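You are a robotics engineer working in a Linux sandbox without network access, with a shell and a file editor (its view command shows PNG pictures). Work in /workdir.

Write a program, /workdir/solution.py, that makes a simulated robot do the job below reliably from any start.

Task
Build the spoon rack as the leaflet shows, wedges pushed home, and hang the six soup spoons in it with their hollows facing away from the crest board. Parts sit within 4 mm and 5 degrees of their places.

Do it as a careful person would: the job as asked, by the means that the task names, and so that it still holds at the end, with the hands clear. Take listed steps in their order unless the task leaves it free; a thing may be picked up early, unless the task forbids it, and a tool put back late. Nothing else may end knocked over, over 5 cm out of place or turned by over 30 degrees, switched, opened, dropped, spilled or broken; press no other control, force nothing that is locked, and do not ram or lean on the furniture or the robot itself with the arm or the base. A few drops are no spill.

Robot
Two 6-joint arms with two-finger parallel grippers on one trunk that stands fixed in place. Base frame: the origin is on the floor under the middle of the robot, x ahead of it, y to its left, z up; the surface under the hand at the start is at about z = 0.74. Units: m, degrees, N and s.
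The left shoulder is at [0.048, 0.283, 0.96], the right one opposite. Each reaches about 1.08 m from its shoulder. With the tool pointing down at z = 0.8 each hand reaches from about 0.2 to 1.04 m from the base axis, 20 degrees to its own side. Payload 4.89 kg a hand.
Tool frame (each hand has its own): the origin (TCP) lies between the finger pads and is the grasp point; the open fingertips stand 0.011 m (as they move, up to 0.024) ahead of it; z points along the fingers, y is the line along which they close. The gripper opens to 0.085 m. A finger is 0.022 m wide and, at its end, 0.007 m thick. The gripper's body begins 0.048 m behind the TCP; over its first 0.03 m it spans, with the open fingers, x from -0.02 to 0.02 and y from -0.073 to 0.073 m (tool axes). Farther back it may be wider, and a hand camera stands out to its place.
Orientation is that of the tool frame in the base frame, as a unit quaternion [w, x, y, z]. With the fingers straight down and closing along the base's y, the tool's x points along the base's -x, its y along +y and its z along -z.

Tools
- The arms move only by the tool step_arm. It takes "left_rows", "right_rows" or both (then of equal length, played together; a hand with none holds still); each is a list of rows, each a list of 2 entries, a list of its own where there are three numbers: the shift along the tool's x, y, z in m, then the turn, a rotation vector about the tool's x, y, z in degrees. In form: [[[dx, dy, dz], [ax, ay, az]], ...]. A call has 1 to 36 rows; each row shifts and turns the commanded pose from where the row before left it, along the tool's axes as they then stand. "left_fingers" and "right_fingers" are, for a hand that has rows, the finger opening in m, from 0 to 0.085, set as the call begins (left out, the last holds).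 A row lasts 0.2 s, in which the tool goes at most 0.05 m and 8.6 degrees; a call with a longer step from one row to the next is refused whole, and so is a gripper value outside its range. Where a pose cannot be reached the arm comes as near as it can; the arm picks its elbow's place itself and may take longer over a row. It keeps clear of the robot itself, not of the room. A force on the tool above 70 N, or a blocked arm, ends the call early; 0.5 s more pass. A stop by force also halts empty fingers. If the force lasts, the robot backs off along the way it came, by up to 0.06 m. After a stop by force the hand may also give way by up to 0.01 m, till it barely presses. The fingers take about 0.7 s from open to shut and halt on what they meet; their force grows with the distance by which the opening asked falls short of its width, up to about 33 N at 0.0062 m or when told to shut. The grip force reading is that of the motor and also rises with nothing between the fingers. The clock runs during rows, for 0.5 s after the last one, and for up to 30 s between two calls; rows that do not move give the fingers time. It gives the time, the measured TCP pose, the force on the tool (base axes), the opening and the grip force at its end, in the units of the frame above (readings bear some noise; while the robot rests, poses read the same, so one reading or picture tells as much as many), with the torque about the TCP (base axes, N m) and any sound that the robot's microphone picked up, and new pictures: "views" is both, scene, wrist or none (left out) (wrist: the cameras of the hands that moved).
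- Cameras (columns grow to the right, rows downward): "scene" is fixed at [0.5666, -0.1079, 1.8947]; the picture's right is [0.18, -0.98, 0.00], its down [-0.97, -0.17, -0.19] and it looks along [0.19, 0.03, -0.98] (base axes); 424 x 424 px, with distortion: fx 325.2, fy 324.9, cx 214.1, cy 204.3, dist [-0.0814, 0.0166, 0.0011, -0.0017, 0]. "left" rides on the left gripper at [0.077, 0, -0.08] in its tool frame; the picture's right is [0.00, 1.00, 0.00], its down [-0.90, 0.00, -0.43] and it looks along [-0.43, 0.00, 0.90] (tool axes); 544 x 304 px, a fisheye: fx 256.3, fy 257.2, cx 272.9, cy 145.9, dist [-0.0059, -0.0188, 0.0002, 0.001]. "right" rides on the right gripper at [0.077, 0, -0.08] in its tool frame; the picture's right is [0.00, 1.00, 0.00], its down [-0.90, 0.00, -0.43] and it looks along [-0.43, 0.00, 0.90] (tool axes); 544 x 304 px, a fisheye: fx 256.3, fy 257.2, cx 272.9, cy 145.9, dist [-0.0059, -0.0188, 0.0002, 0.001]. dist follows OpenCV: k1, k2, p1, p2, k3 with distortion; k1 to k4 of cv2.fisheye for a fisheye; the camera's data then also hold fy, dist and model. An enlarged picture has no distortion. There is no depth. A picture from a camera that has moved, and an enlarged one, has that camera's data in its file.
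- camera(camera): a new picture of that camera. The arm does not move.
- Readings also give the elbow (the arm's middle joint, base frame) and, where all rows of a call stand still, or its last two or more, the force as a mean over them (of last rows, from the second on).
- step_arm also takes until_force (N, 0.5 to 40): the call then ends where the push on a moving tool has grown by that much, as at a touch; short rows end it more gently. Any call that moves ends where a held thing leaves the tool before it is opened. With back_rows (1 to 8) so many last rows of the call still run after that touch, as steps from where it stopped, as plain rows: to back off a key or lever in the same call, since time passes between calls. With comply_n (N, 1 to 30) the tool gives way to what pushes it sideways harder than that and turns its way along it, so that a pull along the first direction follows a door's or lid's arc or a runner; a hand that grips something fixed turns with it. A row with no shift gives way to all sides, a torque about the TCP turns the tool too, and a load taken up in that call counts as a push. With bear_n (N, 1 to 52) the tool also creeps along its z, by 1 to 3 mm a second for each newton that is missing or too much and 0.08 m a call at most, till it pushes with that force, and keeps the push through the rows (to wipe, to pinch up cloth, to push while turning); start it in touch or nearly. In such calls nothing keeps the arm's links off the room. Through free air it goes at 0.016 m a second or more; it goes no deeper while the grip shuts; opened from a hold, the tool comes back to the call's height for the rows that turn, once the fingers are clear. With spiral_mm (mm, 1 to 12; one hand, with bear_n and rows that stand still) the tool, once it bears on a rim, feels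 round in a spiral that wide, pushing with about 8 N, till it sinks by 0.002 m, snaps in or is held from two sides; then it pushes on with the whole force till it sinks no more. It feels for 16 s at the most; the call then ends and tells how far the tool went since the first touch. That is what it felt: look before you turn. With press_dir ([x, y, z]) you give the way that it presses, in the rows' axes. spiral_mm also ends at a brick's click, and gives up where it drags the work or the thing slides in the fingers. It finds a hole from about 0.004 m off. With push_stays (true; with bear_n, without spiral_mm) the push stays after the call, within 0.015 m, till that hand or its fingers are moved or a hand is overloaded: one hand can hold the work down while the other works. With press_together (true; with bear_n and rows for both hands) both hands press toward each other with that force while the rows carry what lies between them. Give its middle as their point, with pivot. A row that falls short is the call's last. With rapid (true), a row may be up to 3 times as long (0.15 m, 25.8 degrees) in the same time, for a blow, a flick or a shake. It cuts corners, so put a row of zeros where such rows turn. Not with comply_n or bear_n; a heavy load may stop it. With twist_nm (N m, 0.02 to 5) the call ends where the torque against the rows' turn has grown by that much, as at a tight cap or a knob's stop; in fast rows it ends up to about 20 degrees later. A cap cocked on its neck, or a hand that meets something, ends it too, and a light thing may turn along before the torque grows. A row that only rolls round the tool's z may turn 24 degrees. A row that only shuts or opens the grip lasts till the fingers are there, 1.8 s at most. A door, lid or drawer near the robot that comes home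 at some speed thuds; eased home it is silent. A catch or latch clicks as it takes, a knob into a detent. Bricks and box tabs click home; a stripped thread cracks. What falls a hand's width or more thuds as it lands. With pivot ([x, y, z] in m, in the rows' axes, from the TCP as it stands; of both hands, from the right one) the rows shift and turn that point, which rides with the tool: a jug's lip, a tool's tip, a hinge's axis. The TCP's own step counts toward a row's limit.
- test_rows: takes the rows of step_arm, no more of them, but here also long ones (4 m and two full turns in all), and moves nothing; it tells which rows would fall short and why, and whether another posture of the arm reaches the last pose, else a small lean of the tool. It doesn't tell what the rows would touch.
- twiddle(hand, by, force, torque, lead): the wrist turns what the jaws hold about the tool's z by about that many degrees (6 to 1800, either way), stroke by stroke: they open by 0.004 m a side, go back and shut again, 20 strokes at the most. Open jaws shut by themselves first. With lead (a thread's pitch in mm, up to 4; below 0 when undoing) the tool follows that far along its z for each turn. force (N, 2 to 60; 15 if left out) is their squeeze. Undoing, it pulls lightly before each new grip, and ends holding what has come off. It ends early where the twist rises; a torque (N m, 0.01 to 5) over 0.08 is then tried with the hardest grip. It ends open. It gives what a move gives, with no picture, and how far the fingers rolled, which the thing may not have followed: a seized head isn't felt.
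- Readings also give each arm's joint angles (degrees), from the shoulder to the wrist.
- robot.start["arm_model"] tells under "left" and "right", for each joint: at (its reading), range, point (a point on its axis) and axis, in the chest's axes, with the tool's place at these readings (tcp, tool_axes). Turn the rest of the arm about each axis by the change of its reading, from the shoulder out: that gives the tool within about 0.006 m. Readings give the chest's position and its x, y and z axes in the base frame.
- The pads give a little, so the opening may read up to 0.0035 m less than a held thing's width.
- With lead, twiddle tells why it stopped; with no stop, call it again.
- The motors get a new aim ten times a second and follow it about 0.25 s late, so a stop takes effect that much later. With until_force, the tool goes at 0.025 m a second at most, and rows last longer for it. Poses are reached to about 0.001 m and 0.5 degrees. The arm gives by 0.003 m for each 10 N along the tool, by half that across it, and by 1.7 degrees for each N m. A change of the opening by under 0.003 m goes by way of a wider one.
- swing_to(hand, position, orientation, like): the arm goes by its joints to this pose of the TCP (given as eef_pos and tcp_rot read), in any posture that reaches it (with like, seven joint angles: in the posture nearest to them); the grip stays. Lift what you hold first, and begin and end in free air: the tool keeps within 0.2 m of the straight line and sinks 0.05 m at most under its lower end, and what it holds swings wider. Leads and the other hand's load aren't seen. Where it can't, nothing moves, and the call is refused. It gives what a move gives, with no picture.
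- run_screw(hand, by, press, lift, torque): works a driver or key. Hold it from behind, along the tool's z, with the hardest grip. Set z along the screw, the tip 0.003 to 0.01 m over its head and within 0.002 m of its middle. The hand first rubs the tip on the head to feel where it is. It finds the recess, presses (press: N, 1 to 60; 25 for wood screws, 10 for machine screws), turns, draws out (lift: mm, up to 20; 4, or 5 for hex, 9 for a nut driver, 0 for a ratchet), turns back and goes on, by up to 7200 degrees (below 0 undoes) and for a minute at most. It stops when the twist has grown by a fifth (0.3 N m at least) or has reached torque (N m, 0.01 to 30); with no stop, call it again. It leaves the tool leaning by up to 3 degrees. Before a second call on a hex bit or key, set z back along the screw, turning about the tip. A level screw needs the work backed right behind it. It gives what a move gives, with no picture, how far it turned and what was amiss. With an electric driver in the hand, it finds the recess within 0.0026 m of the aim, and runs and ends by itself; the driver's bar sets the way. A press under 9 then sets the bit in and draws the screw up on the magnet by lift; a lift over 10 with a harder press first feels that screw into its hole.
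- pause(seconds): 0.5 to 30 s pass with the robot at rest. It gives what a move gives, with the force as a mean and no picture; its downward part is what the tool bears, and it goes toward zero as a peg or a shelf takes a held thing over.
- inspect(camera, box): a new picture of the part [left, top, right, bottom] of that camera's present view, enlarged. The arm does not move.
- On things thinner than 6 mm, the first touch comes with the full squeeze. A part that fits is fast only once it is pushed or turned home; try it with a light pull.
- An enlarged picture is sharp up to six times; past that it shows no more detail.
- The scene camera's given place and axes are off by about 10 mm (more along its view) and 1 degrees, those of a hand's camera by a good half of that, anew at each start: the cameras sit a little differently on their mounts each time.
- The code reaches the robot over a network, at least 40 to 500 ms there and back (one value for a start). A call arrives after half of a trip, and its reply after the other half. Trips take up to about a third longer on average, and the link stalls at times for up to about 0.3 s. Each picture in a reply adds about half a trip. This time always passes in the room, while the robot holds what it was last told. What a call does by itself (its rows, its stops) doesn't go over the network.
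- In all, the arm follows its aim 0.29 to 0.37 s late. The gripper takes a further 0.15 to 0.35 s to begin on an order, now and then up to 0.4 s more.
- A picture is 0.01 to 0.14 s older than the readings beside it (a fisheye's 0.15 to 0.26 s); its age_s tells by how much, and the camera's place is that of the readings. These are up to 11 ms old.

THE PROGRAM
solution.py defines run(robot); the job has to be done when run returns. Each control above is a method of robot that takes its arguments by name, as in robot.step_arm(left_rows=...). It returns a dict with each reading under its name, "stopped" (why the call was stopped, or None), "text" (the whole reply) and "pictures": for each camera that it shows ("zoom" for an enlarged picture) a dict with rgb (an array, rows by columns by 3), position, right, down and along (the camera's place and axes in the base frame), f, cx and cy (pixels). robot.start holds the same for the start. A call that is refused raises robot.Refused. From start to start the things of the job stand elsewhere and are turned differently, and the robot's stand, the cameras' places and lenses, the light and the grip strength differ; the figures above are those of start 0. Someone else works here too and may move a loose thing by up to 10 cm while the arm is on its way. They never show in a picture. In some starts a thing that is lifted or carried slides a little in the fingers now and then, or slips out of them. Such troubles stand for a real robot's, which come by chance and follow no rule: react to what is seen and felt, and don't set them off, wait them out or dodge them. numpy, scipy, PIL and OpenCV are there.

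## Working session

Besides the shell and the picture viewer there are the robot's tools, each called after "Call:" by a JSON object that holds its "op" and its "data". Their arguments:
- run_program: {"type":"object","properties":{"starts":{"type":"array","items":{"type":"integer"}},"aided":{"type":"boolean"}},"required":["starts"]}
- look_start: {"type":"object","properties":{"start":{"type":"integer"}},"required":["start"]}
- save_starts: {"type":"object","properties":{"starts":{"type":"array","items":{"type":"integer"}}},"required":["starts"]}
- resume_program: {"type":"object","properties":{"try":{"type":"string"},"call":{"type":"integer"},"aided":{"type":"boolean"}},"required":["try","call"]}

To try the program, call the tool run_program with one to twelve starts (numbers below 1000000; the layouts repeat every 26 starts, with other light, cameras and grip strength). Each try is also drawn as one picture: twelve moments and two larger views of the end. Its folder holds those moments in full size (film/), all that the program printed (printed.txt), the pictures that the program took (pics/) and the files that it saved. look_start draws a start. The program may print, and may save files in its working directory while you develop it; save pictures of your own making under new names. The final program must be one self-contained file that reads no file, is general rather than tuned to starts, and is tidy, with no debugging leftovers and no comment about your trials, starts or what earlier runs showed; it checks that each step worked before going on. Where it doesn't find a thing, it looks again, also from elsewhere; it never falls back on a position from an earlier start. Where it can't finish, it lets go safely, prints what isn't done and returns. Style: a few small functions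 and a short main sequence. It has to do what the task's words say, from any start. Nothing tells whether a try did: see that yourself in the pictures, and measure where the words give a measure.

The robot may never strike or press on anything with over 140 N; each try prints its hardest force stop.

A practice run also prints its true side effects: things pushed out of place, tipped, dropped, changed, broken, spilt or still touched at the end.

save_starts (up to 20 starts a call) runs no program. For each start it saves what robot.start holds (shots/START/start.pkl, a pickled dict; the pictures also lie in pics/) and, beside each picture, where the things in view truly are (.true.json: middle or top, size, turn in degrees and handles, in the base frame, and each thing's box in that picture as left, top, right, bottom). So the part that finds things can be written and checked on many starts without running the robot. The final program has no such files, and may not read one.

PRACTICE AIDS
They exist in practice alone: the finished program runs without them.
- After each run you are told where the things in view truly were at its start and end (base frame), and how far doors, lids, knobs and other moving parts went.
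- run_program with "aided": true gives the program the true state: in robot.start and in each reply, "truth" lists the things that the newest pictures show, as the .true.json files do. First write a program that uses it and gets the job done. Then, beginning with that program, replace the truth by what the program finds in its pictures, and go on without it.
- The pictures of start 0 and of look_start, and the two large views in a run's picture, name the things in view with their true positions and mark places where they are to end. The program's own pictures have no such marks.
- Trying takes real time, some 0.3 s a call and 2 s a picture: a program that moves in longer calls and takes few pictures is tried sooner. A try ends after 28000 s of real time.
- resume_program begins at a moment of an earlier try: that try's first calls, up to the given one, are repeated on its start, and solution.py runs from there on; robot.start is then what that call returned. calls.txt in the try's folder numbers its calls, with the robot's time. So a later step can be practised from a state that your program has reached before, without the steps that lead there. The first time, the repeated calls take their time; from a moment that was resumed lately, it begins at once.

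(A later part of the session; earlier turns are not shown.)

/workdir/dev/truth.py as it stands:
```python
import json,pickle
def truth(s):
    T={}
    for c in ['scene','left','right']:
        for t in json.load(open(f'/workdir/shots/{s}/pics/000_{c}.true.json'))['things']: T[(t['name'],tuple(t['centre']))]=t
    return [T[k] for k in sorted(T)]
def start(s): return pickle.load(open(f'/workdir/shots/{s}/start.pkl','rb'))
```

```bash
cd /workdir; cat src/60*
```

```text
# ---------------------------------------------------------------- how to hold a part and where to put it

class Grip:
    """A way to hold a part: the fingers come from above and close along the part's axis "across" at a spot.

    With lying, the spot lies under the part and the fingertips stay just above it. Twisted fingers turn the part as
    they shut, so that the tool's pose in the part's frame goes from pose to hold. A rough grip only moves a part aside.
    """

    def __init__(self, spot, across, width, spare, lean, sign, twist, lying, rough, cost):
        along, (cosine, sine, _) = np.cross(across, Z), heading(lean)
        z = along * sine - Z * cosine
        tip = along * 13 * sine * abs(sine) + Z * (1.5 + 11 * abs(sine)) if lying else 13 * z
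        self.hold = frame(spot + tip - z * fingertip(width), sign * across, z)
        self.pose = pose(*spot, rz=twist) @ pose(*-np.array(spot)) @ self.hold
        self.width, self.rough = width, rough
        self.opening = min(width / heading(twist)[0] + 24 * abs(np.tan(np.radians(twist))) + spare, 85)
        self.cost = cost + (lean / 57) ** 2 + (twist / 25) ** 2 + rough


def grips(spots, across, width, spare, leans, twists=(0,), lying=True, rough=False, far=np.inf):
    """All grips at these spots; a spot costs more the farther it is from the first, 1 at the distance far."""
    return [Grip(spot, across, width, spare, lean, sign, twist, lying, rough, (norm(np.subtract(spot, spots[0])) / far) ** 2)
            for spot, lean, sign, twist in itertools.product(spots, leans, (1, -1), twists)]


def rough_grips(*widths):
    """Rough grips across a part that lies along x, given as pairs of x and the width there."""
    return [grip for x, width in widths
            for grip in grips([(x, 0, -6)], Y, width, 12, range(-60, 61, 12), (0, -25, 25, -50, 50), rough=True)]


class Grips:
    """Those of some grips that clear the part itself, with their numbers as arrays."""

    def __init__(self, shape, candidates):
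        self.each = []
        for grip in candidates:
            balls = placed(grip.pose, gripper_balls(grip.opening))
            if (Thing(shape, pose()).distance(balls[:, :3]) - balls[:, 3]).min() > (0.5 if shape is FOOT else 3):
                self.each.append(grip)
        self.poses, self.holds, self.costs, self.rough = (np.array([getattr(grip, name) for grip in self.each])
                                                          for name in ("pose", "hold", "cost", "rough"))
        self.bulks = np.array([gripper_balls(grip.opening) for grip in self.each])


LEANS = range(-70, 71, 10)
GRIPS = {shape: Grips(shape, candidates) for shape, candidates in (
    (FOOT, grips([(x, 0, -7) for x in (-115.15, 115.15)], X, 19.7, 4.8, (-16, -8, 0, 8, 16))),
    (SIDE, grips([(0, 14.5, 132), (0, -2, 124), (0, -34, 76)], X, 10, 24, LEANS, lying=False, far=90)),
    (SHELF, grips([(x, 0, -6) for x in (0, -22, 22, -45, 45, -70, 70)], Y, 44, 14, LEANS, far=60)),
    (CREST, grips([(x, 0, 70 - abs(x) / 8) for x in (0, -20, 20, -40, 40, -60, 60, -80, 80)], Y, 8, 24, LEANS,
                  lying=False, far=60)),
    (WEDGE, grips([(-20, 0, -5)], Y, 13, 16, range(0, 51, 10)) + rough_grips((-12, 13), (12, 10))
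     + grips([(0, 0, -6)], X, 48, 14, range(-60, 61, 12), (0, -20, 20), rough=True)),
    (LONG_SPOON, grips([(46, 0, -6)], Y, 25, 16, range(-10, 41, 10)) + rough_grips((0, 46), (50, 24), (90, 15), (130, 16))),
    (SHORT_SPOON, grips([(38, 0, -6)], Y, 23, 16, range(-10, 41, 10)) + rough_grips((0, 41), (45, 21), (85, 15))))}


class Seat:
    """A place in the rack: the part's pose when it is let go, the direction it comes from, and how deep it goes in.

    The part is pushed till it meets this force, and aimed that much beyond its pose.
    """

    def __init__(self, name, shape, where, out, depth, force=10, beyond=5):
        self.name, self.shape, self.pose, self.out, self.depth = name, shape, where, out, depth
        self.force, self.beyond, self.stage = force, beyond, out * (depth + 28) + Z * 12 * (shape is WEDGE)


def hanging(x, y, z):
    return frame((x, y, z), X, -Y)


SEATS = ([Seat("a side", SIDE, pose(x), Z, 20) for x in (SPAN, -SPAN)]
         + [Seat("the lower shelf", SHELF, pose(0, LOW_Y, 94), Z, 35),
            Seat("the upper shelf", SHELF, pose(0, HIGH_Y, 144), Z, 35)]
         + [Seat("a wedge", WEDGE, pose(end * (SPAN + 6), y, z, rz=90 + 90 * end), end * X, 23, 3, 0)
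            for y, z in ((LOW_Y, 106), (HIGH_Y, 156)) for end in (1, -1)]
         + [Seat("the crest board", CREST, pose(0, CREST_Y, 150), Z, 40)]
         + [Seat("a long spoon", LONG_SPOON, hanging(x, HIGH_Y, 150 + 66), Z, 81, 3, 0) for x in (0, 55, -55)]
         + [Seat("a short spoon", SHORT_SPOON, hanging(x, LOW_Y, 100 + 57), Z, 46, 3, 0) for x in (0, 55, -55)])


def strains(room, things, shape, tools, lift, wanted=True):
    """How hard it is to come to these tool poses (by place and grip) and to lift a part off there.

    The costs are given by place, hand and grip, and are infinite for what is impossible or not wanted.
    """
    costs = np.full((len(tools), 2, tools.shape[1]), np.inf)
    for index, hand in enumerate(room.hands):
        place, grip = np.nonzero(np.broadcast_to(wanted, costs.shape)[:, index] & hand.lens.calibrated)
        tool = tools[place, grip]
        joints = hand.joints(np.stack([tool, shifted(tool, 4 * Z), tool @ pose(z=-BACK), shifted(tool, lift)], 1))
        slack = hand.slack(joints).min(-1)
        place, grip, joints, slack = (array[slack > 0] for array in (place, grip, joints, slack))
        gaps = hand.clearance(joints, GRIPS[shape].bulks[grip, None], things)
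        cost = (np.maximum(20 - slack, 0) / 10) ** 2 + np.maximum((0, 5, 15, 15) - gaps, 0) @ (0, 0.5, 0.1, 0.1)
        costs[place, index, grip] = np.where((gaps > (0.2, 0.2, 6, 6)).all(1), cost, np.inf)
    return costs


def footing(thing):
    """The pose by which a thing is gripped: a spoon that lies awry is gripped as if it were level."""
    where = levelled(thing.pose) if thing.awry else thing.pose
    lowest = carry(where, thing.shape.balls[:, :3])[:, 2].min()
    return shifted(where, Z * np.clip(BENCH - lowest, 0, 3))


def taking(room, things, thing):
    """The cost of taking a thing up from among these things, by hand and grip."""
    known, others = GRIPS[thing.shape], [other for other in things if other is not thing]
    held = np.array([[hand.load is thing and grip is hand.grasp for grip in known.each] for hand in room.hands])
    if held.any():
        return np.where(held, 0, np.inf)
    return known.costs + strains(room, others, thing.shape, (footing(thing) @ known.poses)[None], thing.lift)[0]


def seating(room, things, seat, site, wanted=True):
    """The cost of putting a part in its seat with the foot at this site, by the part's turn, hand and grip."""
    known = GRIPS[seat.shape]
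    tools = np.array([site @ seat.pose @ turn @ known.holds for turn in seat.shape.turns])
    return strains(room, things, seat.shape, tools, site[:3, :3] @ seat.stage, wanted & ~known.rough)


def floor_plan(room, things, clutter=True):
    """The distance on the bench to these things, and to the clutter and the edges of the working area."""
    taken = room.layers[-1][0].values < 0
    taken[:-CORNER[1] // CELL] = taken[:, :-CORNER[0] // CELL] = taken[-1] = taken[:, -1] = True
    taken = np.uint8(taken & clutter)
    for thing in things:
        outline = (carry(inv(room.bench) @ thing.pose, thing.shape.balls[:, :3])[:, :2] - CORNER) / CELL
        cv2.fillConvexPoly(taken, cv2.convexHull(np.int32(np.rint(outline))), 1)
    return Field(taken > 0, CORNER, CELL)


def floor_gaps(room, plan, shape, places):
    """The least distance in a floor plan for a part at each of these places."""
    return plan(placed(inv(room.bench) @ places, np.r_[shape.balls[::2], [[*shape.centre, 0]]])).min(-1)


def free_spots(room, things, shape):
    """Poses at which a part can lie on the bench, and a cost for each that has little room around it."""
    draws = np.random.default_rng(0).uniform((30, 60, 0), (420, room.length, 360), (6000, 3))
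    spots = np.array([room.bench @ pose(x, y, shape.thick / 2, rz=angle) for x, y, angle in draws])
    gaps = floor_gaps(room, floor_plan(room, things), shape, spots)
    return spots[gaps > 18][:700], np.maximum(36 - gaps[gaps > 18][:700], 0) / 8


class Move:
    """A thing, the hand and the grip for it, and where it is to go: into a seat with a turn, or else to a spot."""

    def __init__(self, room, thing, costs, targets, seat=None):
        target, hand, grip = np.unravel_index(costs.argmin(), costs.shape)
        self.cost, self.thing, self.seat, self.target = costs.min(), thing, seat, targets[target]
        self.hand, self.grip = room.hands[hand], GRIPS[thing.shape].each[grip]


def direct_move(room, thing, seat):
    take = taking(room, room.things, thing) + (np.inf if thing.awry else 0)
    put = seating(room, room.without(thing), seat, room.rack[0].pose, np.isfinite(take))
    return Move(room, thing, take + put, thing.shape.turns, seat)


def relay_move(room, thing, seat, things):
    """A move to a free spot among these things from which the part can best go on to the seat."""
    known, others = GRIPS[thing.shape], [other for other in things if other is not thing]
    take, (spots, cramped) = taking(room, room.things, thing), free_spots(room, things, thing.shape)
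    onward = known.costs + seating(room, others, seat, things[0].pose).min(0)
    handy = [np.isfinite(costs) & (costs <= np.sort(costs)[:, 11:12]) for costs in (take, onward)]
    first = take + strains(room, others, thing.shape, spots[:, None] @ known.holds, LIFT, handy[0])
    second = onward + strains(room, others, thing.shape, spots[:, None] @ known.poses, LIFT, handy[1])
    astray = 20 + norm(spots[:, :3, 3] - carry(things[0].pose, -200 * Y), axis=1) / 50
    return Move(room, thing, first + (2 + cramped + np.minimum(second.min((1, 2)), astray))[:, None, None], spots)


def best_move(room, seat, parts):
    """The easiest move that brings one of the parts into the seat or nearer to it."""
    moves = [direct_move(room, thing, seat) for thing in parts]
    if min(move.cost for move in moves) > 4 and seat.shape in LOOSE:
        thing = min(parts, key=lambda thing: taking(room, room.things, thing).min())
        moves.append(relay_move(room, thing, seat, room.things))
    move = min(moves, key=lambda move: move.cost)
    if np.isinf(move.cost):
        raise Trouble(f"no grip brings {seat.name} to its place")
    return move


def facing(room, where):
    """The foot's pose, end for end if need be, such that the rack will face the front of the bench."""
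    return max((where @ turn for turn in FOOT.turns), key=lambda site: site[:3, 1] @ room.bench[:3, 0])


def built(site, count=len(SEATS)):
    """The foot at a site and so many parts in their seats."""
    return [Thing(FOOT, site)] + [Thing(seat.shape, site @ seat.pose) for seat in SEATS[:count]]


def site_cost(room, site, takes):
    """How hard it is to build the rack at this site; takes gives the cost of taking up the sides and the crest."""
    around, total = [thing for thing in room.things if thing.shape in (STAND, LEAFLET, CREST)], 0
    for index, seat in sorted(enumerate(SEATS), key=lambda entry: entry[1].shape is not CREST):
        take = takes.get(seat.shape, GRIPS[seat.shape].costs)
        total += (take + seating(room, built(site, index) + around, seat, site, take < take.min() + 5)).min() ** 2
        if np.isinf(total):
            return total
    shelves = [thing for thing in room.things if thing.shape is SHELF]
    return total + sum(min(taking(room, built(site, 2) + around, shelf).min(), 10) ** 2 for shelf in shelves)


class Drags:
    """The cheapest ways to drag the foot over the bench, on a grid of shifts and turns round its present pose."""

    def __init__(self, room):
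        self.room, foot = room, room.rack[0]
        steps = np.meshgrid(np.arange(-168, 90, 8), np.arange(-200, 201, 10), np.arange(-124, 125, 4), indexing="ij")
        self.places = np.zeros(steps[0].shape + (4, 4)) + [pose(rz=angle) @ foot.pose for angle in steps[2][0, 0]]
        self.places[..., :3, 3] = foot.pose[:3, 3] + np.stack(steps[:2], -1) @ room.bench[:3, :2].T
        start, small = (steps[0] == 0) & (steps[1] == 0) & (steps[2] == 0), small_things(room)
        gaps = floor_gaps(room, floor_plan(room, room.without(foot, *small)), FOOT, self.places)
        free = gaps >= min(gaps[start][0], 6)
        free[free] = np.max([hand.slack(hand.joints(self.places[free][:, None] @ GRIPS[FOOT].poses)).max(1)
                             for hand in room.hands], 0) > 4
        tolls = np.where(free, 1 + np.maximum(16 - gaps, 0) / 4, np.inf)
        tolls[free] += 5 * (floor_gaps(room, floor_plan(room, small, False), FOOT, self.places[free]) < 8)
        self.costs, self.roomy = np.where(start, 0, np.inf), gaps > 9
        for _ in range(70):
            self.costs = np.minimum(self.costs, ndimage.minimum_filter(self.costs, 3) + tolls)

    def sites(self):
        """Cells with the foot pulled as near as it will come, at various turns and places along the bench."""
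        cells = np.argwhere(np.isfinite(self.costs) & self.roomy)
        local = inv(self.room.bench) @ self.places[tuple(cells.T)]
        turns = np.degrees(np.arcsin(local[:, 0, 0] * np.sign(local[:, 1, 0])))
        order = np.argsort(local[:, 0, 3] + 0.3 * self.costs[tuple(cells.T)])
        groups = np.rint(np.c_[turns / 10, local[:, 1, 3] / 30])[order]
        first = np.unique(groups, axis=0, return_index=True)[1]
        return [tuple(cell) for cell in cells[order[np.sort(first[abs(groups[first, 0]) < 5])]][:40]]

    def way(self, cell):
        """The foot's poses from the present one to that of a cell."""
        cells, costs = [np.array(cell)], np.pad(self.costs, 1, constant_values=np.inf)
        steps = np.array(sorted(itertools.product((-1, 0, 1), repeat=3), key=norm))
        while self.costs[tuple(cells[-1])] > 0:
            cells.append(cells[-1] + steps[np.argmin(costs[tuple((cells[-1] + 1 + steps).T)])])
        return self.places[tuple(np.array(cells[::-1]).T)]


def small_things(room):
    return [thing for thing in room.things if thing.shape.radius < 100 and not thing.seat]


def way_to_site(room):
    """The foot's poses on the way to a site where all seats can be reached; just one if it lies well."""
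    takes = {shape: np.max([taking(room, room.things, thing) for thing in room.things if thing.shape is shape], 0)
             for shape in (SIDE, CREST)}
    present = site_cost(room, facing(room, room.rack[0].pose), takes)
    if present > 12:
        drags = Drags(room)
        costs = {cell: site_cost(room, facing(room, drags.places[cell]), takes) + drags.costs[cell] / 10
                 for cell in drags.sites()}
        cell = min(costs, key=costs.get, default=None)
        if cell and costs[cell] + 4 < present:
            return drags.way(cell)
    return room.rack[0].pose[None]
```

```bash
cd /workdir; cat src/70* src/80* src/90*
```

```text
# ---------------------------------------------------------------- finding things

CELL, CORNER = 2, np.array([-40, -40])
LEVEL = (7, 7, 0.01, 0.01, 0.01, 2.5)
# For each shape the height of the outline over the bench, and how far a first guess of its pose may be off.
GUESSES = {FOOT: (22, UNCALIBRATED), STAND: (27, LEVEL), LEAFLET_HEM: (1, LEVEL), SHELF: (22, (4, 4, 6, 2, 3, 2)),
           WEDGE: (12, (4, 4, 1, 1, 1, 5)), LONG_SPOON: (22, (4, 4, 6, 10, 5, 3)), SHORT_SPOON: (22, (4, 4, 6, 10, 6, 4))}
LOOSE = {SHELF: 2, LONG_SPOON: 3, SHORT_SPOON: 3, WEDGE: 4}


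def find_bench(views, within):
    """The bench's frame, from the green area that the views show within this distance."""
    points = lattice((-200, -1500), (1900, 1700), 5, BENCH)
    green = np.zeros(points.shape[:2], bool)
    for view in views:
        near = norm(points - view.eye, axis=-1) < within
        green |= (sample(view.usable * view.likeness("bench"), view.pixels(points)) > 0.6) & near
    green = ndimage.binary_opening(green, np.ones((4, 4)))
    if green.sum() < 4000:
        raise Trouble("the bench is not in view")
    labels = ndimage.label(ndimage.binary_dilation(green, iterations=20))[0] * green
    spots = points[labels == np.argmax(np.bincount(labels[green]))]
    hull = spots[spatial.ConvexHull(spots[:, :2]).vertices]
    turn = pose(rz=min(np.arange(-90, 90, 0.5), key=lambda angle: np.ptp(hull @ heading(angle))))
    return turn @ pose(*carry(inv(turn), hull).min(0))


def blanket(height, beyond=0):
    """A layer that covers the bench from this far to the left of its right edge."""
    return Field(np.pad(np.ones((160, 70), bool), 1), (-10, beyond - 10), 10), height


def overview(room, offset=0):
    """Views of the bench from high above."""
    spots = zip(itertools.cycle((150 + offset, 400 - offset)), range(150, 1051, 150))
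    return [look_at(room.hands, carry(room.bench, (x, y, 0)), 430) for x, y in spots]


def bench_points(room, level):
    return carry(room.bench, lattice(CORNER, (700, room.length), CELL, level))


def variants(thing):
    """Poses that are easily mistaken for the thing's."""
    if thing.shape in (WEDGE, STAND, LEAFLET):
        return [thing.pose, thing.pose @ pose(rz=180)]
    if thing.shape.rounded:
        return [levelled(thing.pose) @ pose(rx=roll) for roll in (0, 28, -28)]
    return [thing.pose]


def best_fit(room, things, views, starts, spread):
    """Fits things that lie together from each of several poses for the first of them; keeps the best fit."""
    parts, fits = [inv(things[0].pose) @ thing.pose for thing in things], []
    for start in starts:
        for thing, part in zip(things, parts):
            thing.pose = start @ part
        fits.append(Fit(things, views, spread, room.things))
    best = max(fits, key=lambda fit: fit.support)
    best.place(best.state)
    return best


def nearest(views, thing, count):
    return sorted(views, key=lambda view: norm(view.eye - thing.centre))[:count]


def runs_on(image, x, y, angle):
    """From 0 to 1, how far a strip of walnut seems to run on past an end of a wedge that lies so in a plan view."""
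    ends = ((x, y) + np.outer([-36, -31, 31, 36], heading(angle)[:2])) / CELL
    return abs(sample(image, ends.reshape(2, 2, 2))).mean(1).max()


def guesses(room, shape, views):
    """Poses at which the views may show a thing of this shape that is not yet known, each with a score up to 1."""
    level = GUESSES[shape][0]
    if shape is STAND:
        green = plan_view(views, "bench", bench_points(room, 0), room.things)[1]
        image = np.where(green < 0, -1, 1 - green)
    else:
        image = plan_view(views, shape.material, bench_points(room, level), room.things)[0]
    found = [(score - 0.4 * (runs_on(image, x, y, angle) if shape is WEDGE else 0),
              room.bench @ pose(*CORNER + (x, y), level - shape.thick / 2, rz=angle) @ pose(*-shape.centre))
             for score, x, y, angle in matches(shape, image, CELL)]
    return sorted(found, key=lambda guess: -guess[0])


def overlaps(room, thing):
    """Whether the thing would lie where a known one does."""
    spine = carry(thing.pose, (thing.shape.balls[:, :3] + thing.shape.centre) / 2)
    return any((other.distance(spine) < 2).mean() > 0.15 for other in room.things)


def discover(room, shape, views, count):
    """Adds up to count things of this shape to the room, with what goes with them; returns those added."""
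    found, added = [], []
    for score, where in guesses(room, shape, views)[:count + 4] if count > 0 else []:
        things = [Thing(part, where @ offset) for part, offset in GROUPS.get(shape, [(shape, pose())])]
        starts = [where] if shape.rounded else variants(things[0])
        fit = best_fit(room, things, nearest(views, things[0], 1 if shape is FOOT else 3), starts, GUESSES[shape][1])
        found.append((score + fit.support, things))
    for merit, things in sorted(found, key=lambda entry: -entry[0]):
        if merit > (1.25 if shape is WEDGE else 1.15 if shape.rounded else 0.9) and count and not overlaps(room, things[0]):
            room.things, added, count = room.things + things, added + things, count - 1
    return added


def insist(room, shape, views):
    """Finds the one thing of this shape, with more views if need be."""
    for offset in (120, 250, None):
        things = discover(room, shape, views, 1)
        if things or offset is None:
            break
        views += overview(room, offset)
    if not things:
        raise Trouble(f"the {shape.name} was not found")
    return things


def working_length(room, views):
    """How far from the bench's right edge the first large thing to the left of the stand lies."""
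    green = plan_view(views, "bench", bench_points(room, 0), room.things)[1]
    solid = ndimage.binary_opening((green[:, 30:280] >= 0) & (green[:, 30:280] < 0.3), np.ones((12, 30)))
    places = CORNER[1] + CELL * np.flatnonzero(solid.any(1))
    return min(places[places > carry(inv(room.bench), room.stock[0].centre)[1] + 130], default=room.length) - 5


def take_stock(room, views):
    """Finds the parts that lie about, and the rests and other clutter under and between them."""
    held = [hand.load for hand in room.hands]
    room.things = [thing for thing in room.things if thing.seat or thing in held or thing.shape not in LOOSE]
    for shape, count in LOOSE.items():
        discover(room, shape, views, count - sum(thing.shape is shape for thing in room.things))
    points, small = bench_points(room, 12), [thing for thing in room.things if thing.shape.radius < 100]
    walnut = plan_view(views, "walnut", points, [thing for thing in room.things if thing not in small])[0]
    clutter = ndimage.binary_opening(abs(walnut) > 0.5, np.ones((3, 3)))
    for thing in small + room.rack + room.stock:
        clutter &= thing.distance(points) > 7
    room.layers = [blanket(130, room.length), (Field(clutter, CORNER, CELL), 11)]


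def explore(robot):
    """Finds the bench and all that is on it, and calibrates the hand cameras on the way."""
    room, pictures = Room(robot), robot.start["pictures"]
    views = [View(pictures["scene"], Lens(pictures["scene"]))] + [hand.view(pictures[hand.name]) for hand in room.hands]
    room.bench, room.layers = find_bench(views, 3000), [blanket(265)]
    for hand in room.hands:
        hand.withdraw()
    views = overview(room)
    room.rack = insist(room, FOOT, views)
    calibrate(views, room.rack[0])
    room.bench = find_bench(views, 800)
    room.stock = insist(room, STAND, views)
    insist(room, LEAFLET_HEM, views)
    room.length = working_length(room, views)
    room.layers, close = [blanket(130, room.length), blanket(45)], []
    for hand in room.hands:
        if len(vantages(hand, room.rack[0].centre, 250, [], 0)) > 5:
            for _ in range(5):
                close.append(look_at([hand], room.rack[0].centre, 250, [v for v in close if v.lens is hand.lens], 75))
    calibrate(views + close, room.rack[0])
    room.bench, room.wall = find_bench(views, 800), 30
    Fit(room.stock, nearest(views + close, room.stock[0], 5), LEVEL, room.things)
    take_stock(room, views)
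    return room
# ---------------------------------------------------------------- handling a part

def ready(room):
    return [hand for hand in room.hands if hand.lens.calibrated]


def locate(room, thing, hand):
    """Looks at a thing from two sides and corrects its pose; returns the views."""
    views, known = [], thing.pose
    for _ in range(2):
        views.append(look_at([hand], thing.centre, 130 + thing.shape.radius, views))
    if thing in room.stock or thing in room.rack:
        group = room.stock if thing in room.stock else room.rack
        fit = Fit(group, views, LEVEL, room.things)
        if thing is not room.rack[0]:
            Fit([thing], views, (0.5, 0.5, 0.3, 0.3, 0.3, 0.3), room.things)
    else:
        fit = best_fit(room, [thing], views, variants(thing), GUESSES[thing.shape][1])
    if fit.support < 0.5:
        thing.pose = known
        raise Trouble(f"the {thing.shape.name} is not where it was")
    thing.awry = thing.shape.rounded and apart(thing.pose, levelled(thing.pose))[1] > 12
    return views


def grasp(room, move, views):
    """Shuts the fingers on a thing, after a last look from close by."""
    hand, thing, grip = move.hand, move.thing, move.grip
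    hand.go(footing(thing) @ grip.pose @ pose(z=-BACK), grip.opening)
    view = hand.look()
    last = Fit([Thing(thing.shape, thing.pose)], [view], (1, 1, 1, 0.7, 0.7, 0.7), room.without(thing))
    if last.seen > 10 and last.support < 0.3:
        raise Trouble(f"the {thing.shape.name} has been moved")
    if thing not in room.stock:
        Fit([thing], views + [view], (1, 1, 0.01, 0.01, 0.01, 0.5) if thing in room.rack else [1.5] * 6, room.things)
    goal = footing(thing) @ grip.pose
    hand.settle(goal @ pose(z=-14), 0.5 if thing.shape is FOOT else 1.2)
    if not hand.shift(goal[:3, 2] * 14, 3, until_force=5):
        hand.settle(goal, 1.3)
    miss = numbers(inv(goal) @ hand.tool)
    if miss[2] > -3.5:
        hand.grip(0)
    if miss[2] <= -3.5 or not -5 < hand.width - grip.width < (9 if grip.rough else 4):
        hand.release(grip.opening)
        raise Trouble(f"the fingers did not get hold of the {thing.shape.name}")
    hand.load, hand.grasp, hand.hold = thing, grip, inv(grip.hold @ pose(miss[0], 0, miss[2], ry=miss[4]))


def take(room, plan, move):
    """Takes a thing up as planned; plan gives the move anew once the thing has been looked at."""
    if move.hand.load is not move.thing:
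        views = locate(room, move.thing, move.hand)
        move = plan(move.thing)
        grasp(room, move, views)
        room.stock = [thing for thing in room.stock if thing is not move.thing]
        move.hand.shift(move.thing.lift, 6)
        move.thing.lift, move.thing.awry = LIFT, move.thing.awry or move.grip.rough
    return move


def put_down(move):
    """Lays the load on the bench at the move's spot."""
    hand, thing = move.hand, move.thing
    goal = move.target @ inv(hand.hold)
    hand.go(shifted(goal, LIFT))
    hand.shift(-12 * Z)
    hand.shift(Z * (goal[2, 3] - hand.tool[2, 3] - 2), 2, until_force=3)
    hand.release(move.grip.width + 22)
    thing.pose, thing.awry = move.target, False


def check_hold(room, hand, view):
    """Corrects the load's pose in the hand from a view of it."""
    thing = hand.load
    fit = Fit([thing], [view], (2, 0.4, 2, 1.5, 2.5, 1.5), room.things, hand.tool)
    if thing.shape in LOOSE and fit.support > 0.5:
        hand.hold = inv(hand.tool) @ thing.pose
    thing.pose = hand.tool @ hand.hold


def check_rack(room, views, spread):
    """Corrects the rack's pose from views of it."""
    fit = Fit(room.rack, views, np.array(LEVEL) * spread / LEVEL[0], room.things)
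    if fit.seen > 30 and fit.support < 0.35:
        fit.place(np.zeros(6))
        raise Trouble("the rack is not where it was")


def insert(room, move):
    """Brings the load into its seat, feeling for the opening if it does not go in at once, and lets go."""
    hand, thing, seat = move.hand, move.thing, move.seat

    def goal(shift):
        return room.rack[0].pose @ pose(*shift) @ seat.pose @ move.target @ inv(hand.hold)

    hand.go(goal(seat.stage))
    view = hand.look()
    check_hold(room, hand, view)
    check_rack(room, [view], 1.5)
    out, across = room.rack[0].pose[:3, :3] @ seat.out, (inv(room.rack[0].pose) @ goal(0 * Z))[:3, 1]
    for slide, side in PECKS:
        offset = seat.out * (seat.depth + 5) + np.cross(across, seat.out) * slide * (seat.shape is not WEDGE) + across * side
        hand.settle(goal(offset + 3 * Z * (seat.shape is WEDGE)))
        if seat.shape is WEDGE:
            hand.shift(-6 * Z, 0.5, until_force=1.5)
        hand.shift(-out * (seat.depth + 5 + seat.beyond), 2, until_force=seat.force)
        if (hand.tool - goal(0 * Z))[:3, 3] @ out < 8:
            break
    else:
        hand.settle(goal(seat.stage), 3)
        thing.awry = seat.shape in LOOSE
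        raise Trouble(f"{seat.name} did not go in")
    hand.release(move.grip.width + 10)
    thing.pose, thing.seat = room.rack[0].pose @ seat.pose @ move.target, seat
    room.rack.append(thing)


PECKS = [(0, 0), (2, 0), (-2, 0), (0, 1.5), (0, -1.5), (4, 0), (-4, 0), (6, 0), (-6, 0)]


def verify(room, move):
    hand, thing = move.hand, move.thing
    views = [hand.look()]
    views.append(look_at([hand], thing.centre, 230, views))
    check_rack(room, views, 2)
    Fit([Thing(thing.shape, thing.pose)], views, (3, 3, 12, 3, 3, 3) if thing.shape.rounded else (2, 2, 2, 1, 1, 1), room.without(thing), room.rack[0].pose @ pose(*move.seat.pose[:3, 3]))


def fill(room, seat):
    """Brings a part into a seat, by way of free spots on the bench if need be."""
    for _ in range(4):
        parts = [hand.load for hand in room.hands if hand.load]
        parts = parts or [thing for thing in room.things if thing.shape is seat.shape and not thing.seat]
        if not parts:
            raise Trouble(f"{seat.name} was not found")
        move = take(room, lambda thing: best_move(room, seat, [thing]), best_move(room, seat, parts))
        if move.seat:
            insert(room, move)
            return verify(room, move)
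        put_down(move)
    raise Trouble(f"{seat.name} could not be brought within reach")


def move_aside(room, thing, things):
    """Lays a small part down at a spot that is free among these things."""
    seat = next(seat for seat in SEATS if seat.shape is thing.shape)

    def plan(_):
        move = relay_move(room, thing, seat, things)
        if np.isinf(move.cost):
            raise Trouble(f"the {thing.shape.name} cannot be moved aside")
        return move

    put_down(take(room, plan, plan(thing)))


def drag(room, way):
    """Drags the foot along as much of the way as one grip on the strip beside a slot allows."""
    foot, known = room.rack[0], GRIPS[FOOT]
    costs = np.maximum.accumulate(strains(room, room.without(foot), FOOT, way[:, None] @ known.poses, LIFT)) + known.costs
    count = np.isfinite(costs).any((1, 2)).sum()
    if count < 2:
        raise Trouble("the foot cannot be dragged")
    move = Move(room, foot, costs[count - 1:count], way[count - 1:])
    grasp(room, move, locate(room, foot, move.hand))
    tools = [move.hand.aim, *way[1:count] @ inv(move.hand.hold) @ inv(move.hand.tool) @ move.hand.aim]
    move.hand.follow([tool for a, b in zip(tools, tools[1:]) for tool in between(a, b, 7, 2.5)])
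    move.hand.release(move.grip.opening)
    locate(room, foot, move.hand)


def place_foot(room):
    """Gets the foot to where all seats can be reached, with no small part in its way or shut in by the rack."""
    for _ in range(4):
        way = way_to_site(room)
        things = built(facing(room, way[-1])) + [Thing(FOOT, where) for where in way] + room.without(room.rack[0])
        swept = floor_plan(room, things[len(SEATS) + 1:][:len(way)], False)
        for thing in small_things(room):
            blocking = len(way) > 1 and floor_gaps(room, swept, thing.shape, thing.pose) < 8
            shut_in = taking(room, things, thing).min() > 3 + taking(room, room.things, thing).min()
            if blocking or shut_in:
                move_aside(room, thing, things)
        if len(way) == 1:
            break
        drag(room, way)
    room.rack[0].pose = facing(room, room.rack[0].pose)


def review(room):
    """Looks the whole bench over again and finds the rack, the stand and the loose parts anew."""
    views = overview(room)
    for group in (room.rack, room.stock):
        starts = [group[0].pose]
        if Fit(group, nearest(views, group[0], 4), LEVEL, room.things).support < 0.5:
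            room.things = room.without(*group)
            starts += [where @ turn for _, where in guesses(room, group[0].shape, views)[:3] for turn in FOOT.turns]
            room.things += group
            best_fit(room, group, nearest(views, group[0], 4), starts, LEVEL)
    take_stock(room, views)


def persist(room, step, *arguments):
    """Does a step; after trouble, looks the bench over and tries again."""
    for attempt in range(5):
        try:
            if attempt:
                review(room)
            return step(room, *arguments)
        except Trouble as trouble:
            print("trouble:", trouble)
    raise Trouble("giving up")
def run(robot):
    room = explore(robot)
    persist(room, place_foot)
    for index, seat in enumerate(SEATS):
        if seat.shape is WEDGE and SEATS[index - 1].shape is not WEDGE:
            review(room)
        persist(room, fill, seat)
    for hand in room.hands:
        hand.go(hand.rest)
```

```bash
cd /workdir; cat dev/debug.py dev/load.py dev/fake.py dev/build.sh; cat tmp/d1.py
```

```text
import pickle, time as _time, traceback
np.set_printoptions(precision=1, suppress=True, linewidth=220)
LOG = open("log.txt", "w")
VIEWS, STATE = [], dict(room=None, calls=0, truth={})
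def say(*a): LOG.write(" ".join(str(x) for x in a) + "\n"); LOG.flush()
SH = {"rack foot": FOOT, "rack side": SIDE, "rack shelf": SHELF, "wedge": WEDGE, "crest board": CREST, "short cherry soup spoon": SHORT_SPOON, "long ash soup spoon": LONG_SPOON}
def gname(g): return 'w%.0f at%s lean%.0f tw%.0f cam%s' % (g.width, (g.hold[:3, 3] + g.hold[:3, 2] * fingertip(g.width)).round().astype(int), tilt(g.hold @ pose(rx=180)), apart(g.pose, g.hold)[1], g.hold[:2, 0].round())
_step = Hand.follow
def _logged(self, poses, opening=None, **options):
    STATE["room"] = self.room; STATE["calls"] += (len(poses) + 35) // 36
    try: return _step(self, poses, opening, **options)
    finally:
        if options.get("views") is None:
            say("    ", self.name[0], "#%d t%.0f" % (STATE["calls"], self.reply["time_s"]), "n%d" % len(poses), "" if opening is None else "open %.1f" % opening, options or "", "at", self.tool[:3, 3],
                "err", self.tool[:3, 3] - self.aim[:3, 3], "%.1f" % apart(self.tool, self.aim)[1], "F", self.force, "w%.1f" % self.width,
                (self.reply["stopped"] or "")[:70], self.reply.get("sound") or "")
Hand.follow = _logged
_view = Hand.view
def _viewed(self, picture):
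    view = _view(self, picture)
    view.truth = self.reply.get("truth"); view.index = len(VIEWS); view.hand = self.name; view.width = self.width
    view.poses = [(t.shape.name, t.pose.copy()) for t in self.room.things]; view.load = self.load and self.room.things.index(self.load)
    VIEWS.append(view)
    return view
Hand.view = _viewed
def true_of(thing, views):
    found = [t for v in views[-1:] for t in (getattr(v, "truth", None) or []) if SH.get(t["name"]) is thing.shape]
    if not found: return ""
    t = min(found, key=lambda t: norm(np.array(t["centre"]) * 1000 - thing.centre))
    turn = (t["yaw"] - yaw(thing.pose) + 90) % 180 - 90
    return "TRUE-belief %s yaw %.1f tilt %.0f/%.0f" % (np.array(t["centre"]) * 1000 - thing.centre, turn, t["tilt"], tilt(thing.pose))
_fit = Fit.__init__
def _fitted(self, things, views, *a, **k):
    _fit(self, things, views, *a, **k)
    if STATE.get("verbose"):
        say("   fit", things[0].shape.name + "+" * (len(things) > 1), [getattr(v, "index", -1) for v in views], "sup %.2f seen %.0f" % (self.support, self.seen), self.state, true_of(things[0], views))
        for v in views[-1:]: v.fitted = getattr(v, "fitted", []) + [(t.shape.name, t.pose.copy()) for t in things]
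Fit.__init__ = _fitted
def _wrap(name, describe=lambda *a: "", verbose=None):
    inner = globals()[name]
    def outer(*a, **k):
        say("==" if name in ("fill", "place_foot", "review") else " -", name, describe(*a), "#%d cpu%.0f" % (STATE["calls"], _time.process_time()))
        before = STATE.get("verbose")
        if verbose is not None: STATE["verbose"] = verbose
        try: return inner(*a, **k)
        except Trouble as e:
            if name in ("fill", "place_foot", "review"): say("!! TROUBLE", e)
            raise
        finally: STATE["verbose"] = before
    globals()[name] = outer
_wrap("fill", lambda room, seat: "%d %s" % (SEATS.index(seat), seat.name), True)
_wrap("place_foot", verbose=True); _wrap("review", verbose=False)
_wrap("locate", lambda room, thing, hand: "%s %s" % (thing.shape.name, thing.centre))
_wrap("grasp", lambda room, m, v: "%s %s %s cost %.1f %s" % (m.thing.shape.name, m.hand.name, gname(m.grip), m.cost, "to seat" if m.seat else "to %s" % numbers(m.target)[[0, 1, 5]]))
for _n in ("insert", "put_down", "verify", "drag"): _wrap(_n)
def rack_truth(reply):
    T = reply.get("truth") or []
    foot = [t for t in T if t["name"] == "rack foot"]
    if not foot: return
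    room = STATE["room"]; site = min((pose(*np.array(foot[0]["centre"]) * 1000 + 11 * Z, rz=foot[0]["yaw"] + a) for a in (0, 180)), key=lambda p: apart(p, room.rack[0].pose)[1])
    say("  TRUE rack:", " ".join("%s%s y%.0f t%.0f" % (t["name"].split()[-1][:2], carry(inv(site), np.array(t["centre"]) * 1000), (t["yaw"] - yaw(site) + 180) % 360 - 180, t["tilt"]) for t in T if t["centre"][2] > 0.8 and abs(carry(inv(site), np.array(t["centre"]) * 1000)[0]) < 150))
_verify = verify
def verify(room, move):
    try: return _verify(room, move)
    finally: rack_truth(move.hand.reply)
def dump():
    room = STATE["room"]
    def packed(p): return dict(p, rgb=cv2.imencode(".png", p["rgb"])[1])
    pickle.dump(dict(bench=room.bench, length=room.length, views=[dict(picture=packed(v.picture), tcp=v.tool[:3, 3], hand=v.hand, width=v.width, bench=v.lens.bench, error=v.lens.error, truth=v.truth, poses=v.poses, load=v.load, fitted=getattr(v, "fitted", [])) for v in VIEWS]), open("log.pkl", "wb"))
_explore = explore
def explore(robot):
    room = _explore(robot)
    pickle.dump(dict(bench=room.bench, length=room.length, clutter=room.layers[1][0].values < 0, things=[(t.shape.name, t.pose) for t in room.things], ready=[h.lens.calibrated for h in room.hands]), open("room.pkl", "wb"))
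    say("explored", [(t.shape.name[:2]) for t in room.things], [(h.lens.calibrated, h.lens.error) for h in room.hands])
    return room
_run = run
def run(robot):
    try: _run(robot)
    except Exception as e:
        say("!! ENDED", traceback.format_exc()); print("ENDED", repr(e)[:200])
    finally: dump(); say("end cpu%.0f" % _time.process_time())
import glob,sys
sys.path.insert(0,'/workdir/dev')
for _f in sorted(glob.glob('/workdir/src/*.py')): exec(compile(open(_f).read(),_f,'exec'))
from truth import *
from PIL import Image
import time
np.set_printoptions(precision=2,suppress=True,linewidth=170)
SH={'rack foot':FOOT,'rack side':SIDE,'rack shelf':SHELF,'wedge':WEDGE,'crest board':CREST,'short cherry soup spoon':SHORT_SPOON,'long ash soup spoon':LONG_SPOON}
def true_things(T):
    out=[]
    for t in T:
        s=SH[t['name']]; c=np.array(t['centre'])*1000
        a=t['yaw']+(180 if s in(WEDGE,LONG_SPOON,SHORT_SPOON) else 0)
        th=Thing(s,pose(*c,rz=a)@pose(*-s.centre)); th.tilt=t['tilt']; out.append(th)
    return out
def draw(view,things,others=(),scale=1,colour=(255,0,255)):
    im=cv2.resize(view.picture['rgb'],None,fx=scale,fy=scale,interpolation=cv2.INTER_CUBIC)
    for t in things:
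        e=Edges(view,[t],[o for o in list(things)+list(others) if o is not t],2)
        for p in e.pixels: cv2.circle(im,tuple(np.rint(((p+.5)*scale-.5)*16).astype(int)),10,colour,-1,cv2.LINE_AA,4)
    return im
def montage(ims,cols,out='/workdir/tmp/a.png'):
    w=max(i.shape[1] for i in ims); rows=[]
    for k in range(0,len(ims),cols):
        h=max(i.shape[0] for i in ims[k:k+cols]); r=np.zeros((h,w*cols,3),np.uint8)
        for j,i in enumerate(ims[k:k+cols]): r[:i.shape[0],j*w:j*w+i.shape[1]]=i
        rows.append(r)
    Image.fromarray(np.vstack(rows)).save(out)
import pickle
NAMES={s.name:s for s in (FOOT,SIDE,SHELF,WEDGE,CREST,LONG_SPOON,SHORT_SPOON,STAND)}
class _L: pass
def logged(run):
    d=glob.glob(f'/workdir/runs/{run}*/log.pkl')[0]; out=[]
    for v in pickle.load(open(d,'rb'))['views']:
        l=_L(); l.bench=v['bench']; l.error=v['error']
        if v['picture']['rgb'].ndim<3: v['picture']['rgb']=cv2.imdecode(v['picture']['rgb'],1)
        w=View(v['picture'],l,v['tcp'],gripper_balls(v['width'])[:-4]) if v['hand']!='scene' else View(v['picture'],l)
        w.things=[Thing(NAMES[n],p) for n,p in v['poses'] if n in NAMES]; w.truth=v['truth']; w.hand=v['hand']; w.fitted=[Thing(NAMES[n],p) for n,p in v.get('fitted',[])]; w.load=v.get('load'); w.index=len(out); out.append(w)
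    return out
def survey_log(run, calibrated=True):
    D=pickle.load(open(glob.glob(f'/workdir/runs/{run}/log.pkl')[0],'rb')); lenses={}; V=[]
    for v in D['views']:
        if v['hand'] not in lenses:
            l=lenses[v['hand']]=_L(); l.bench=v['bench']; l.true=[w['error'] for w in D['views'] if w['hand']==v['hand']][-1]
            l.error=l.true.copy() if calibrated else np.zeros(7)
        w=View(v['picture'],lenses[v['hand']],v['tcp'],gripper_balls(v['width'])[:-4]); w.hand=v['hand']; w.truth=v['truth']; w.index=len(V)
        w.things=[Thing(NAMES[n],p) for n,p in v['poses'] if n in NAMES]; V.append(w)
    room=Room.__new__(Room); room.things=[]; room.layers=[]; room.hands=[]; room.bench=D['bench']
    return room,V
S12=[0,1,2,3,5,6,7,8,13,15,16,22]
exec(open('/workdir/dev/fake.py').read())
NAMES[LEAFLET.name]=LEAFLET
def load_room(s):
    D=pickle.load(open(f'/workdir/tmp/room{s}.pkl','rb')); room=Room(Fake(s)); room.bench,room.length,room.wall=D['bench'],D['length'],-30
    room.layers=[blanket(265)]
    for hand in room.hands: hand.withdraw(); hand.lens.calibrated=not(s in(1,16) and hand.name=='right')
    room.wall=30; room.things=[Thing(NAMES[n],p) for n,p in D['things']]
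    room.rack=[t for t in room.things if t.shape is FOOT]; room.stock=[t for t in room.things if t.shape in (STAND,SIDE,CREST)]
    room.layers=[blanket(130,room.length),(Field(D['clutter'],CORNER,CELL),11)]
    return room
def blame(room,hand,tool,opening,skip):
    j=hand.joints(tool); sl=hand.slack(j)
    if sl<2: return -100+sl,'reach j%d'%np.argmin(np.minimum(j-LIMITS[:,0],LIMITS[:,1]-j))+'=%.0f'%j[np.argmin(np.minimum(j-LIMITS[:,0],LIMITS[:,1]-j))]
    b=hand.balls(j,gripper_balls(opening)); loc=carry(inv(room.bench),b[:,:3]); c={'bench':loc[:,2],'wall':loc[:,1]+room.wall}
    for k,(f,h) in enumerate(room.layers): c['layer%d'%k]=extruded(f(loc),loc[:,2]-h)
    for k,t in enumerate(room.things):
        if t not in skip: c[t.shape.name+str(k)]=t.distance(b[:,:3])
    for o in room.hands:
        if o is not hand:
            idle=o.balls(o.joints(o.rest),gripper_balls(85)); idle=idle[idle[:,3]>20]; c['other arm']=(spatial.distance.cdist(b[:,:3],idle[:,:3])-idle[:,3]).min(1)-15
    n=min(c,key=lambda n:(c[n]-b[:,3]).min()); g=c[n]-b[:,3]; i=g.argmin()
    return g[i],'%s ball%d(r%.0f) sl%.0f'%(n,i,b[i,3],sl)
def why(room,shape,place,lift,skip,top=3):
    out=[]; G=GRIPS[shape]
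    for hand in room.hands:
        for g in G.each:
            t=place@g.pose; r=[blame(room,hand,x,g.opening,skip) for x in (t,t@pose(z=-BACK),shifted(t,lift))]
            k=int(np.argmin([r[0][0],r[1][0]-6,r[2][0]-6])); out.append((r[k][0]-6*(k>0),'%s %s k%d %s'%(hand.name[0],gname(g),k,r[k][1])))
    return ' | '.join('%.0f %s'%o for o in sorted(out,reverse=True)[:top])
def gname(g): return 'w%.0f at%s lean%.0f tw%.0f'%(g.width,(g.hold[:3,3]+g.hold[:3,2]*fingertip(g.width)).round().astype(int),tilt(g.hold@pose(rx=180)),apart(g.pose,g.hold)[1])
def topview(room,extra=()):
    im=np.dstack([(room.layers[1][0].values<0)*120]*3).astype(np.uint8)
    for t,col in [(t,(255,100,0)) for t in room.things]+list(extra):
        for p in (carry(inv(room.bench)@t.pose,t.shape.points)[:,:2]-CORNER)/CELL: cv2.circle(im,tuple(p.astype(int)),0,col,-1)
    im=cv2.copyMakeBorder(im,0,max(0,600-im.shape[0]),0,0,0)[:600]
    return np.ascontiguousarray(im.transpose(1,0,2)[::-1,::-1])
# kinematic fake robot for offline tests of the planning: no physics, pictures are those of the start
class Fake:
    class Refused(Exception): pass
    def __init__(self, s):
        self.start = start(s); self.start["truth"] = truth(s); self.state = dict(self.start); self.rows = 0; self.calls = 0
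    def step_arm(self, **kw):
        self.calls += 1
        for n in ("left", "right"):
            if n + "_rows" in kw:
                T = pose(*np.array(self.state[n + "_eef_pos"]) * 1000); T[:3, :3] = Rotation.from_quat(np.roll(self.state[n + "_tcp_rot"], -1)).as_matrix()
                assert len(kw[n + "_rows"]) <= 36
                for d, a in kw[n + "_rows"]:
                    assert norm(d) <= .05 and norm(a) <= 8.6, (d, a)
                    T = T @ pose(*np.array(d) * 1000, *a); self.rows += 1
                self.state[n + "_eef_pos"] = (T[:3, 3] / 1000).tolist(); self.state[n + "_tcp_rot"] = np.roll(Rotation.from_matrix(T[:3, :3]).as_quat(), 1).tolist()
                if n + "_fingers" in kw: self.state[n + "_grip_width"] = kw[n + "_fingers"]
                c = T @ MOUNT; p = dict(self.start["pictures"][n]); p.update(position=(c[:3, 3] / 1000).tolist(), right=c[:3, 0], down=c[:3, 1], along=c[:3, 2])
                self.state["pictures"] = {n: p}
        self.state["time_s"] = self.rows * .2 + self.calls * .8; self.state["stopped"] = None
        return dict(self.state)
#!/bin/bash
# usage: dev/build.sh [extra files...]
cd /workdir; python - "$@" <<'P'
import glob,sys
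parts=[open(f).read().strip('\n') for f in sorted(glob.glob('src/*.py'))+sys.argv[1:]]
open('solution.py','w').write('\n\n\n'.join(parts)+'\n')
P
python -m py_compile solution.py && wc -l solution.py; rm -rf __pycache__
# dry run of the whole plan with perfect perception on a kinematic fake robot
exec(open('/workdir/dev/load.py').read())
class Fit:
    def __init__(s,*a,**k): s.support=1; s.seen=100
def best_fit(*a): return Fit()
def review(room): pass
Hand.view=lambda self,p: type('V',(),dict(eye=carry(self.tool,MOUNT[:3,3]),tool=self.tool))
_grasp=grasp
def grasp(room,move,views):
    g=move.hand.grip; move.hand.grip=lambda o: g(o or move.grip.width)
    print('   %s %s %s %.1f %s'%(move.thing.shape.name[:7],move.hand.name[0],gname(move.grip),move.cost,'seat' if move.seat else 'to %s'%numbers(move.target)[[0,1,5]].round()),flush=True) if VERB else OUT.append('%s%s%.0f%s'%(move.thing.shape.name[:2],move.hand.name[0].upper(),move.cost,'' if move.seat else '>'))
    _grasp(room,move,views); del move.hand.grip
def persist(room,step,*a):
    try: step(room,*a)
    except Trouble as e:
        OUT.append('[%s]'%e)
        for h in room.hands: h.load=None
        if a:
            for t in room.things:
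                if t.shape is a[0].shape and not t.seat: t.pose=room.rack[0].pose@a[0].pose; t.seat=a[0]; break
VERB=sys.argv[1]=='v'
for s in map(int,sys.argv[2:]):
    room=load_room(s); OUT=[]; t0=time.time(); explore=lambda r: room
    run(None); print(s,'sim%.0f cpu%.0f'%(room.hands[0].robot.state['time_s'],time.time()-t0),' '.join(OUT),flush=True)
```

```bash
cd /workdir; ls runs | tail -5; cut -c1-220 runs/015_start1/log.txt | tail -70
```

```text
014_start7
014_start8
015_start0
015_start1
015_start5
     l #1 t4 n16   at [ 474.6  285.8 1117.6] err [ 3.1 -0.2  0.8] 0.3 F [ 0.1 -0.6 -0.7] w85.3  
     r #2 t11 n28   at [ 258.1  -35.9 1116.3] err [ 1.9 -1.6 -0.5] 0.0 F [-0.9 -0.6  0.3] w85.4  
     l #3 t13 n7   at [ 702.8  281.6 1055.7] err [-0.6  0.2 -1.6] 0.1 F [ 0.2 -0.3  0.4] w85.3  
     l #5 t18 n12   at [ 807.5  488.4 1060.3] err [-3.2  1.9  0.8] 0.4 F [ 0.4  0.3 -0.2] w85.3  
     l #7 t22 n10   at [ 629.8  415.8 1055.1] err [-0.7 -0.2  0. ] 0.2 F [ 0.1 -0.9  0.2] w85.3  
     l #9 t27 n18   at [ 664.5  673.8 1055.8] err [-0.1  0.1  0.7] 0.1 F [-0.2 -0.4  1. ] w85.3  
     l #11 t32 n12   at [ 389.   687.3 1065.3] err [ 0.9 -0.9  0.6] 0.2 F [ 0.  -0.2  1. ] w85.3  
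     l #13 t36 n11   at [ 408.   882.4 1056.1] err [-0.2 -0.   1. ] 0.3 F [ 0.2 -0.3  0.3] w85.3  
     l #15 t40 n12   at [ 174.8  897.2 1063.7] err [-1.2 -3.1 -1. ] 0.4 F [-0.6 -0.3  0. ] w85.3  
     l #17 t72 n20   at [598.5 645.3 889.2] err [ 2.3 -1.2  1.9] 0.3 F [ 0.3  0.8 -1.3] w85.3  
     l #19 t76 n12   at [610.4 647.3 889.2] err [-0.6  2.5 -0.6] 0.2 F [ 0.2 -0.4 -0.5] w85.3  
     l #21 t84 n27   at [619.6 605.1 898.8] err [ 0.7  0.8 -0.6] 0.2 F [-0.1 -0.1 -0.7] w85.3  
     l #23 t88 n10   at [676.1 521.2 868.3] err [ 0.1  1.4 -0.6] 0.4 F [-0.3 -0.3 -0.2] w85.3  
     l #25 t93 n17   at [694.5 528.8 863.9] err [-0.3 -1.3 -0.5] 0.3 F [-0.1 -0.2 -0.1] w85.3  
     l #27 t98 n10   at [ 473.5  284.8 1118.1] err [ 2.  -1.2  1.3] 0.1 F [ 0.2  0.4 -1.1] w85.3  
     r #28 t106 n33   at [588.3 491.8 856.2] err [-1.8  0.3 -0.2] 0.3 F [-0.1 -1.4 -0.7] w85.4  
     r #30 t114 n31   at [587.  486.8 851.1] err [ 0.1 -0.3  0. ] 0.2 F [ 0.1  0.4 -0.1] w85.4  
     r #32 t116 n26   at [586.9 486.7 885.2] err [ 37.7 -27.4  29.5] 179.6 F [ 0.  -0.7  0.5] w85.4  
     r #34 t120 n12   at [590.2 476.  860.2] err [ 41.  -38.1   4.5] 89.9 F [-0.2 -0.8 -0.9] w85.4  
     r #36 t123 n6   at [568.1 480.2 843.7] err [ 18.9 -33.9 -12. ] 45.1 F [-0.4  0.2 -0.1] w85.4  
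explored ['fo', 'st', 'si', 'si', 'cr', 'le', 'sh', 'sh', 'lo', 'lo', 'lo', 'sh', 'sh', 'sh', 'we', 'we', 'we', 'we'] [(True, array([ 1.1,  4. , -3.5,  0.5, -0.4, -0.2,  0. ])), (True, array([ 2.3,  4.5, -8.8,  0.4, -0.5
== place_foot  #37 cpu67
== fill 0 a side #37 cpu74
 - locate side [353.  816.5 852. ] #37 cpu74
!! TROUBLE no free way for the right arm
== review  #37 cpu76
!! TROUBLE no free way for the right arm
== review  #37 cpu77
!! TROUBLE no free way for the right arm
== review  #37 cpu79
!! TROUBLE no free way for the right arm
== review  #37 cpu80
!! TROUBLE no free way for the right arm
!! ENDED Traceback (most recent call last):
  File "solution.py", line 1526, in run
    try: _run(robot)
         ~~~~^^^^^^^
  File "solution.py", line 1444, in run
    persist(room, fill, seat)
    ~~~~~~~^^^^^^^^^^^^^^^^^^
  File "solution.py", line 1435, in persist
    raise Trouble("giving up")
<run_path>.Trouble: giving up

end cpu82
```

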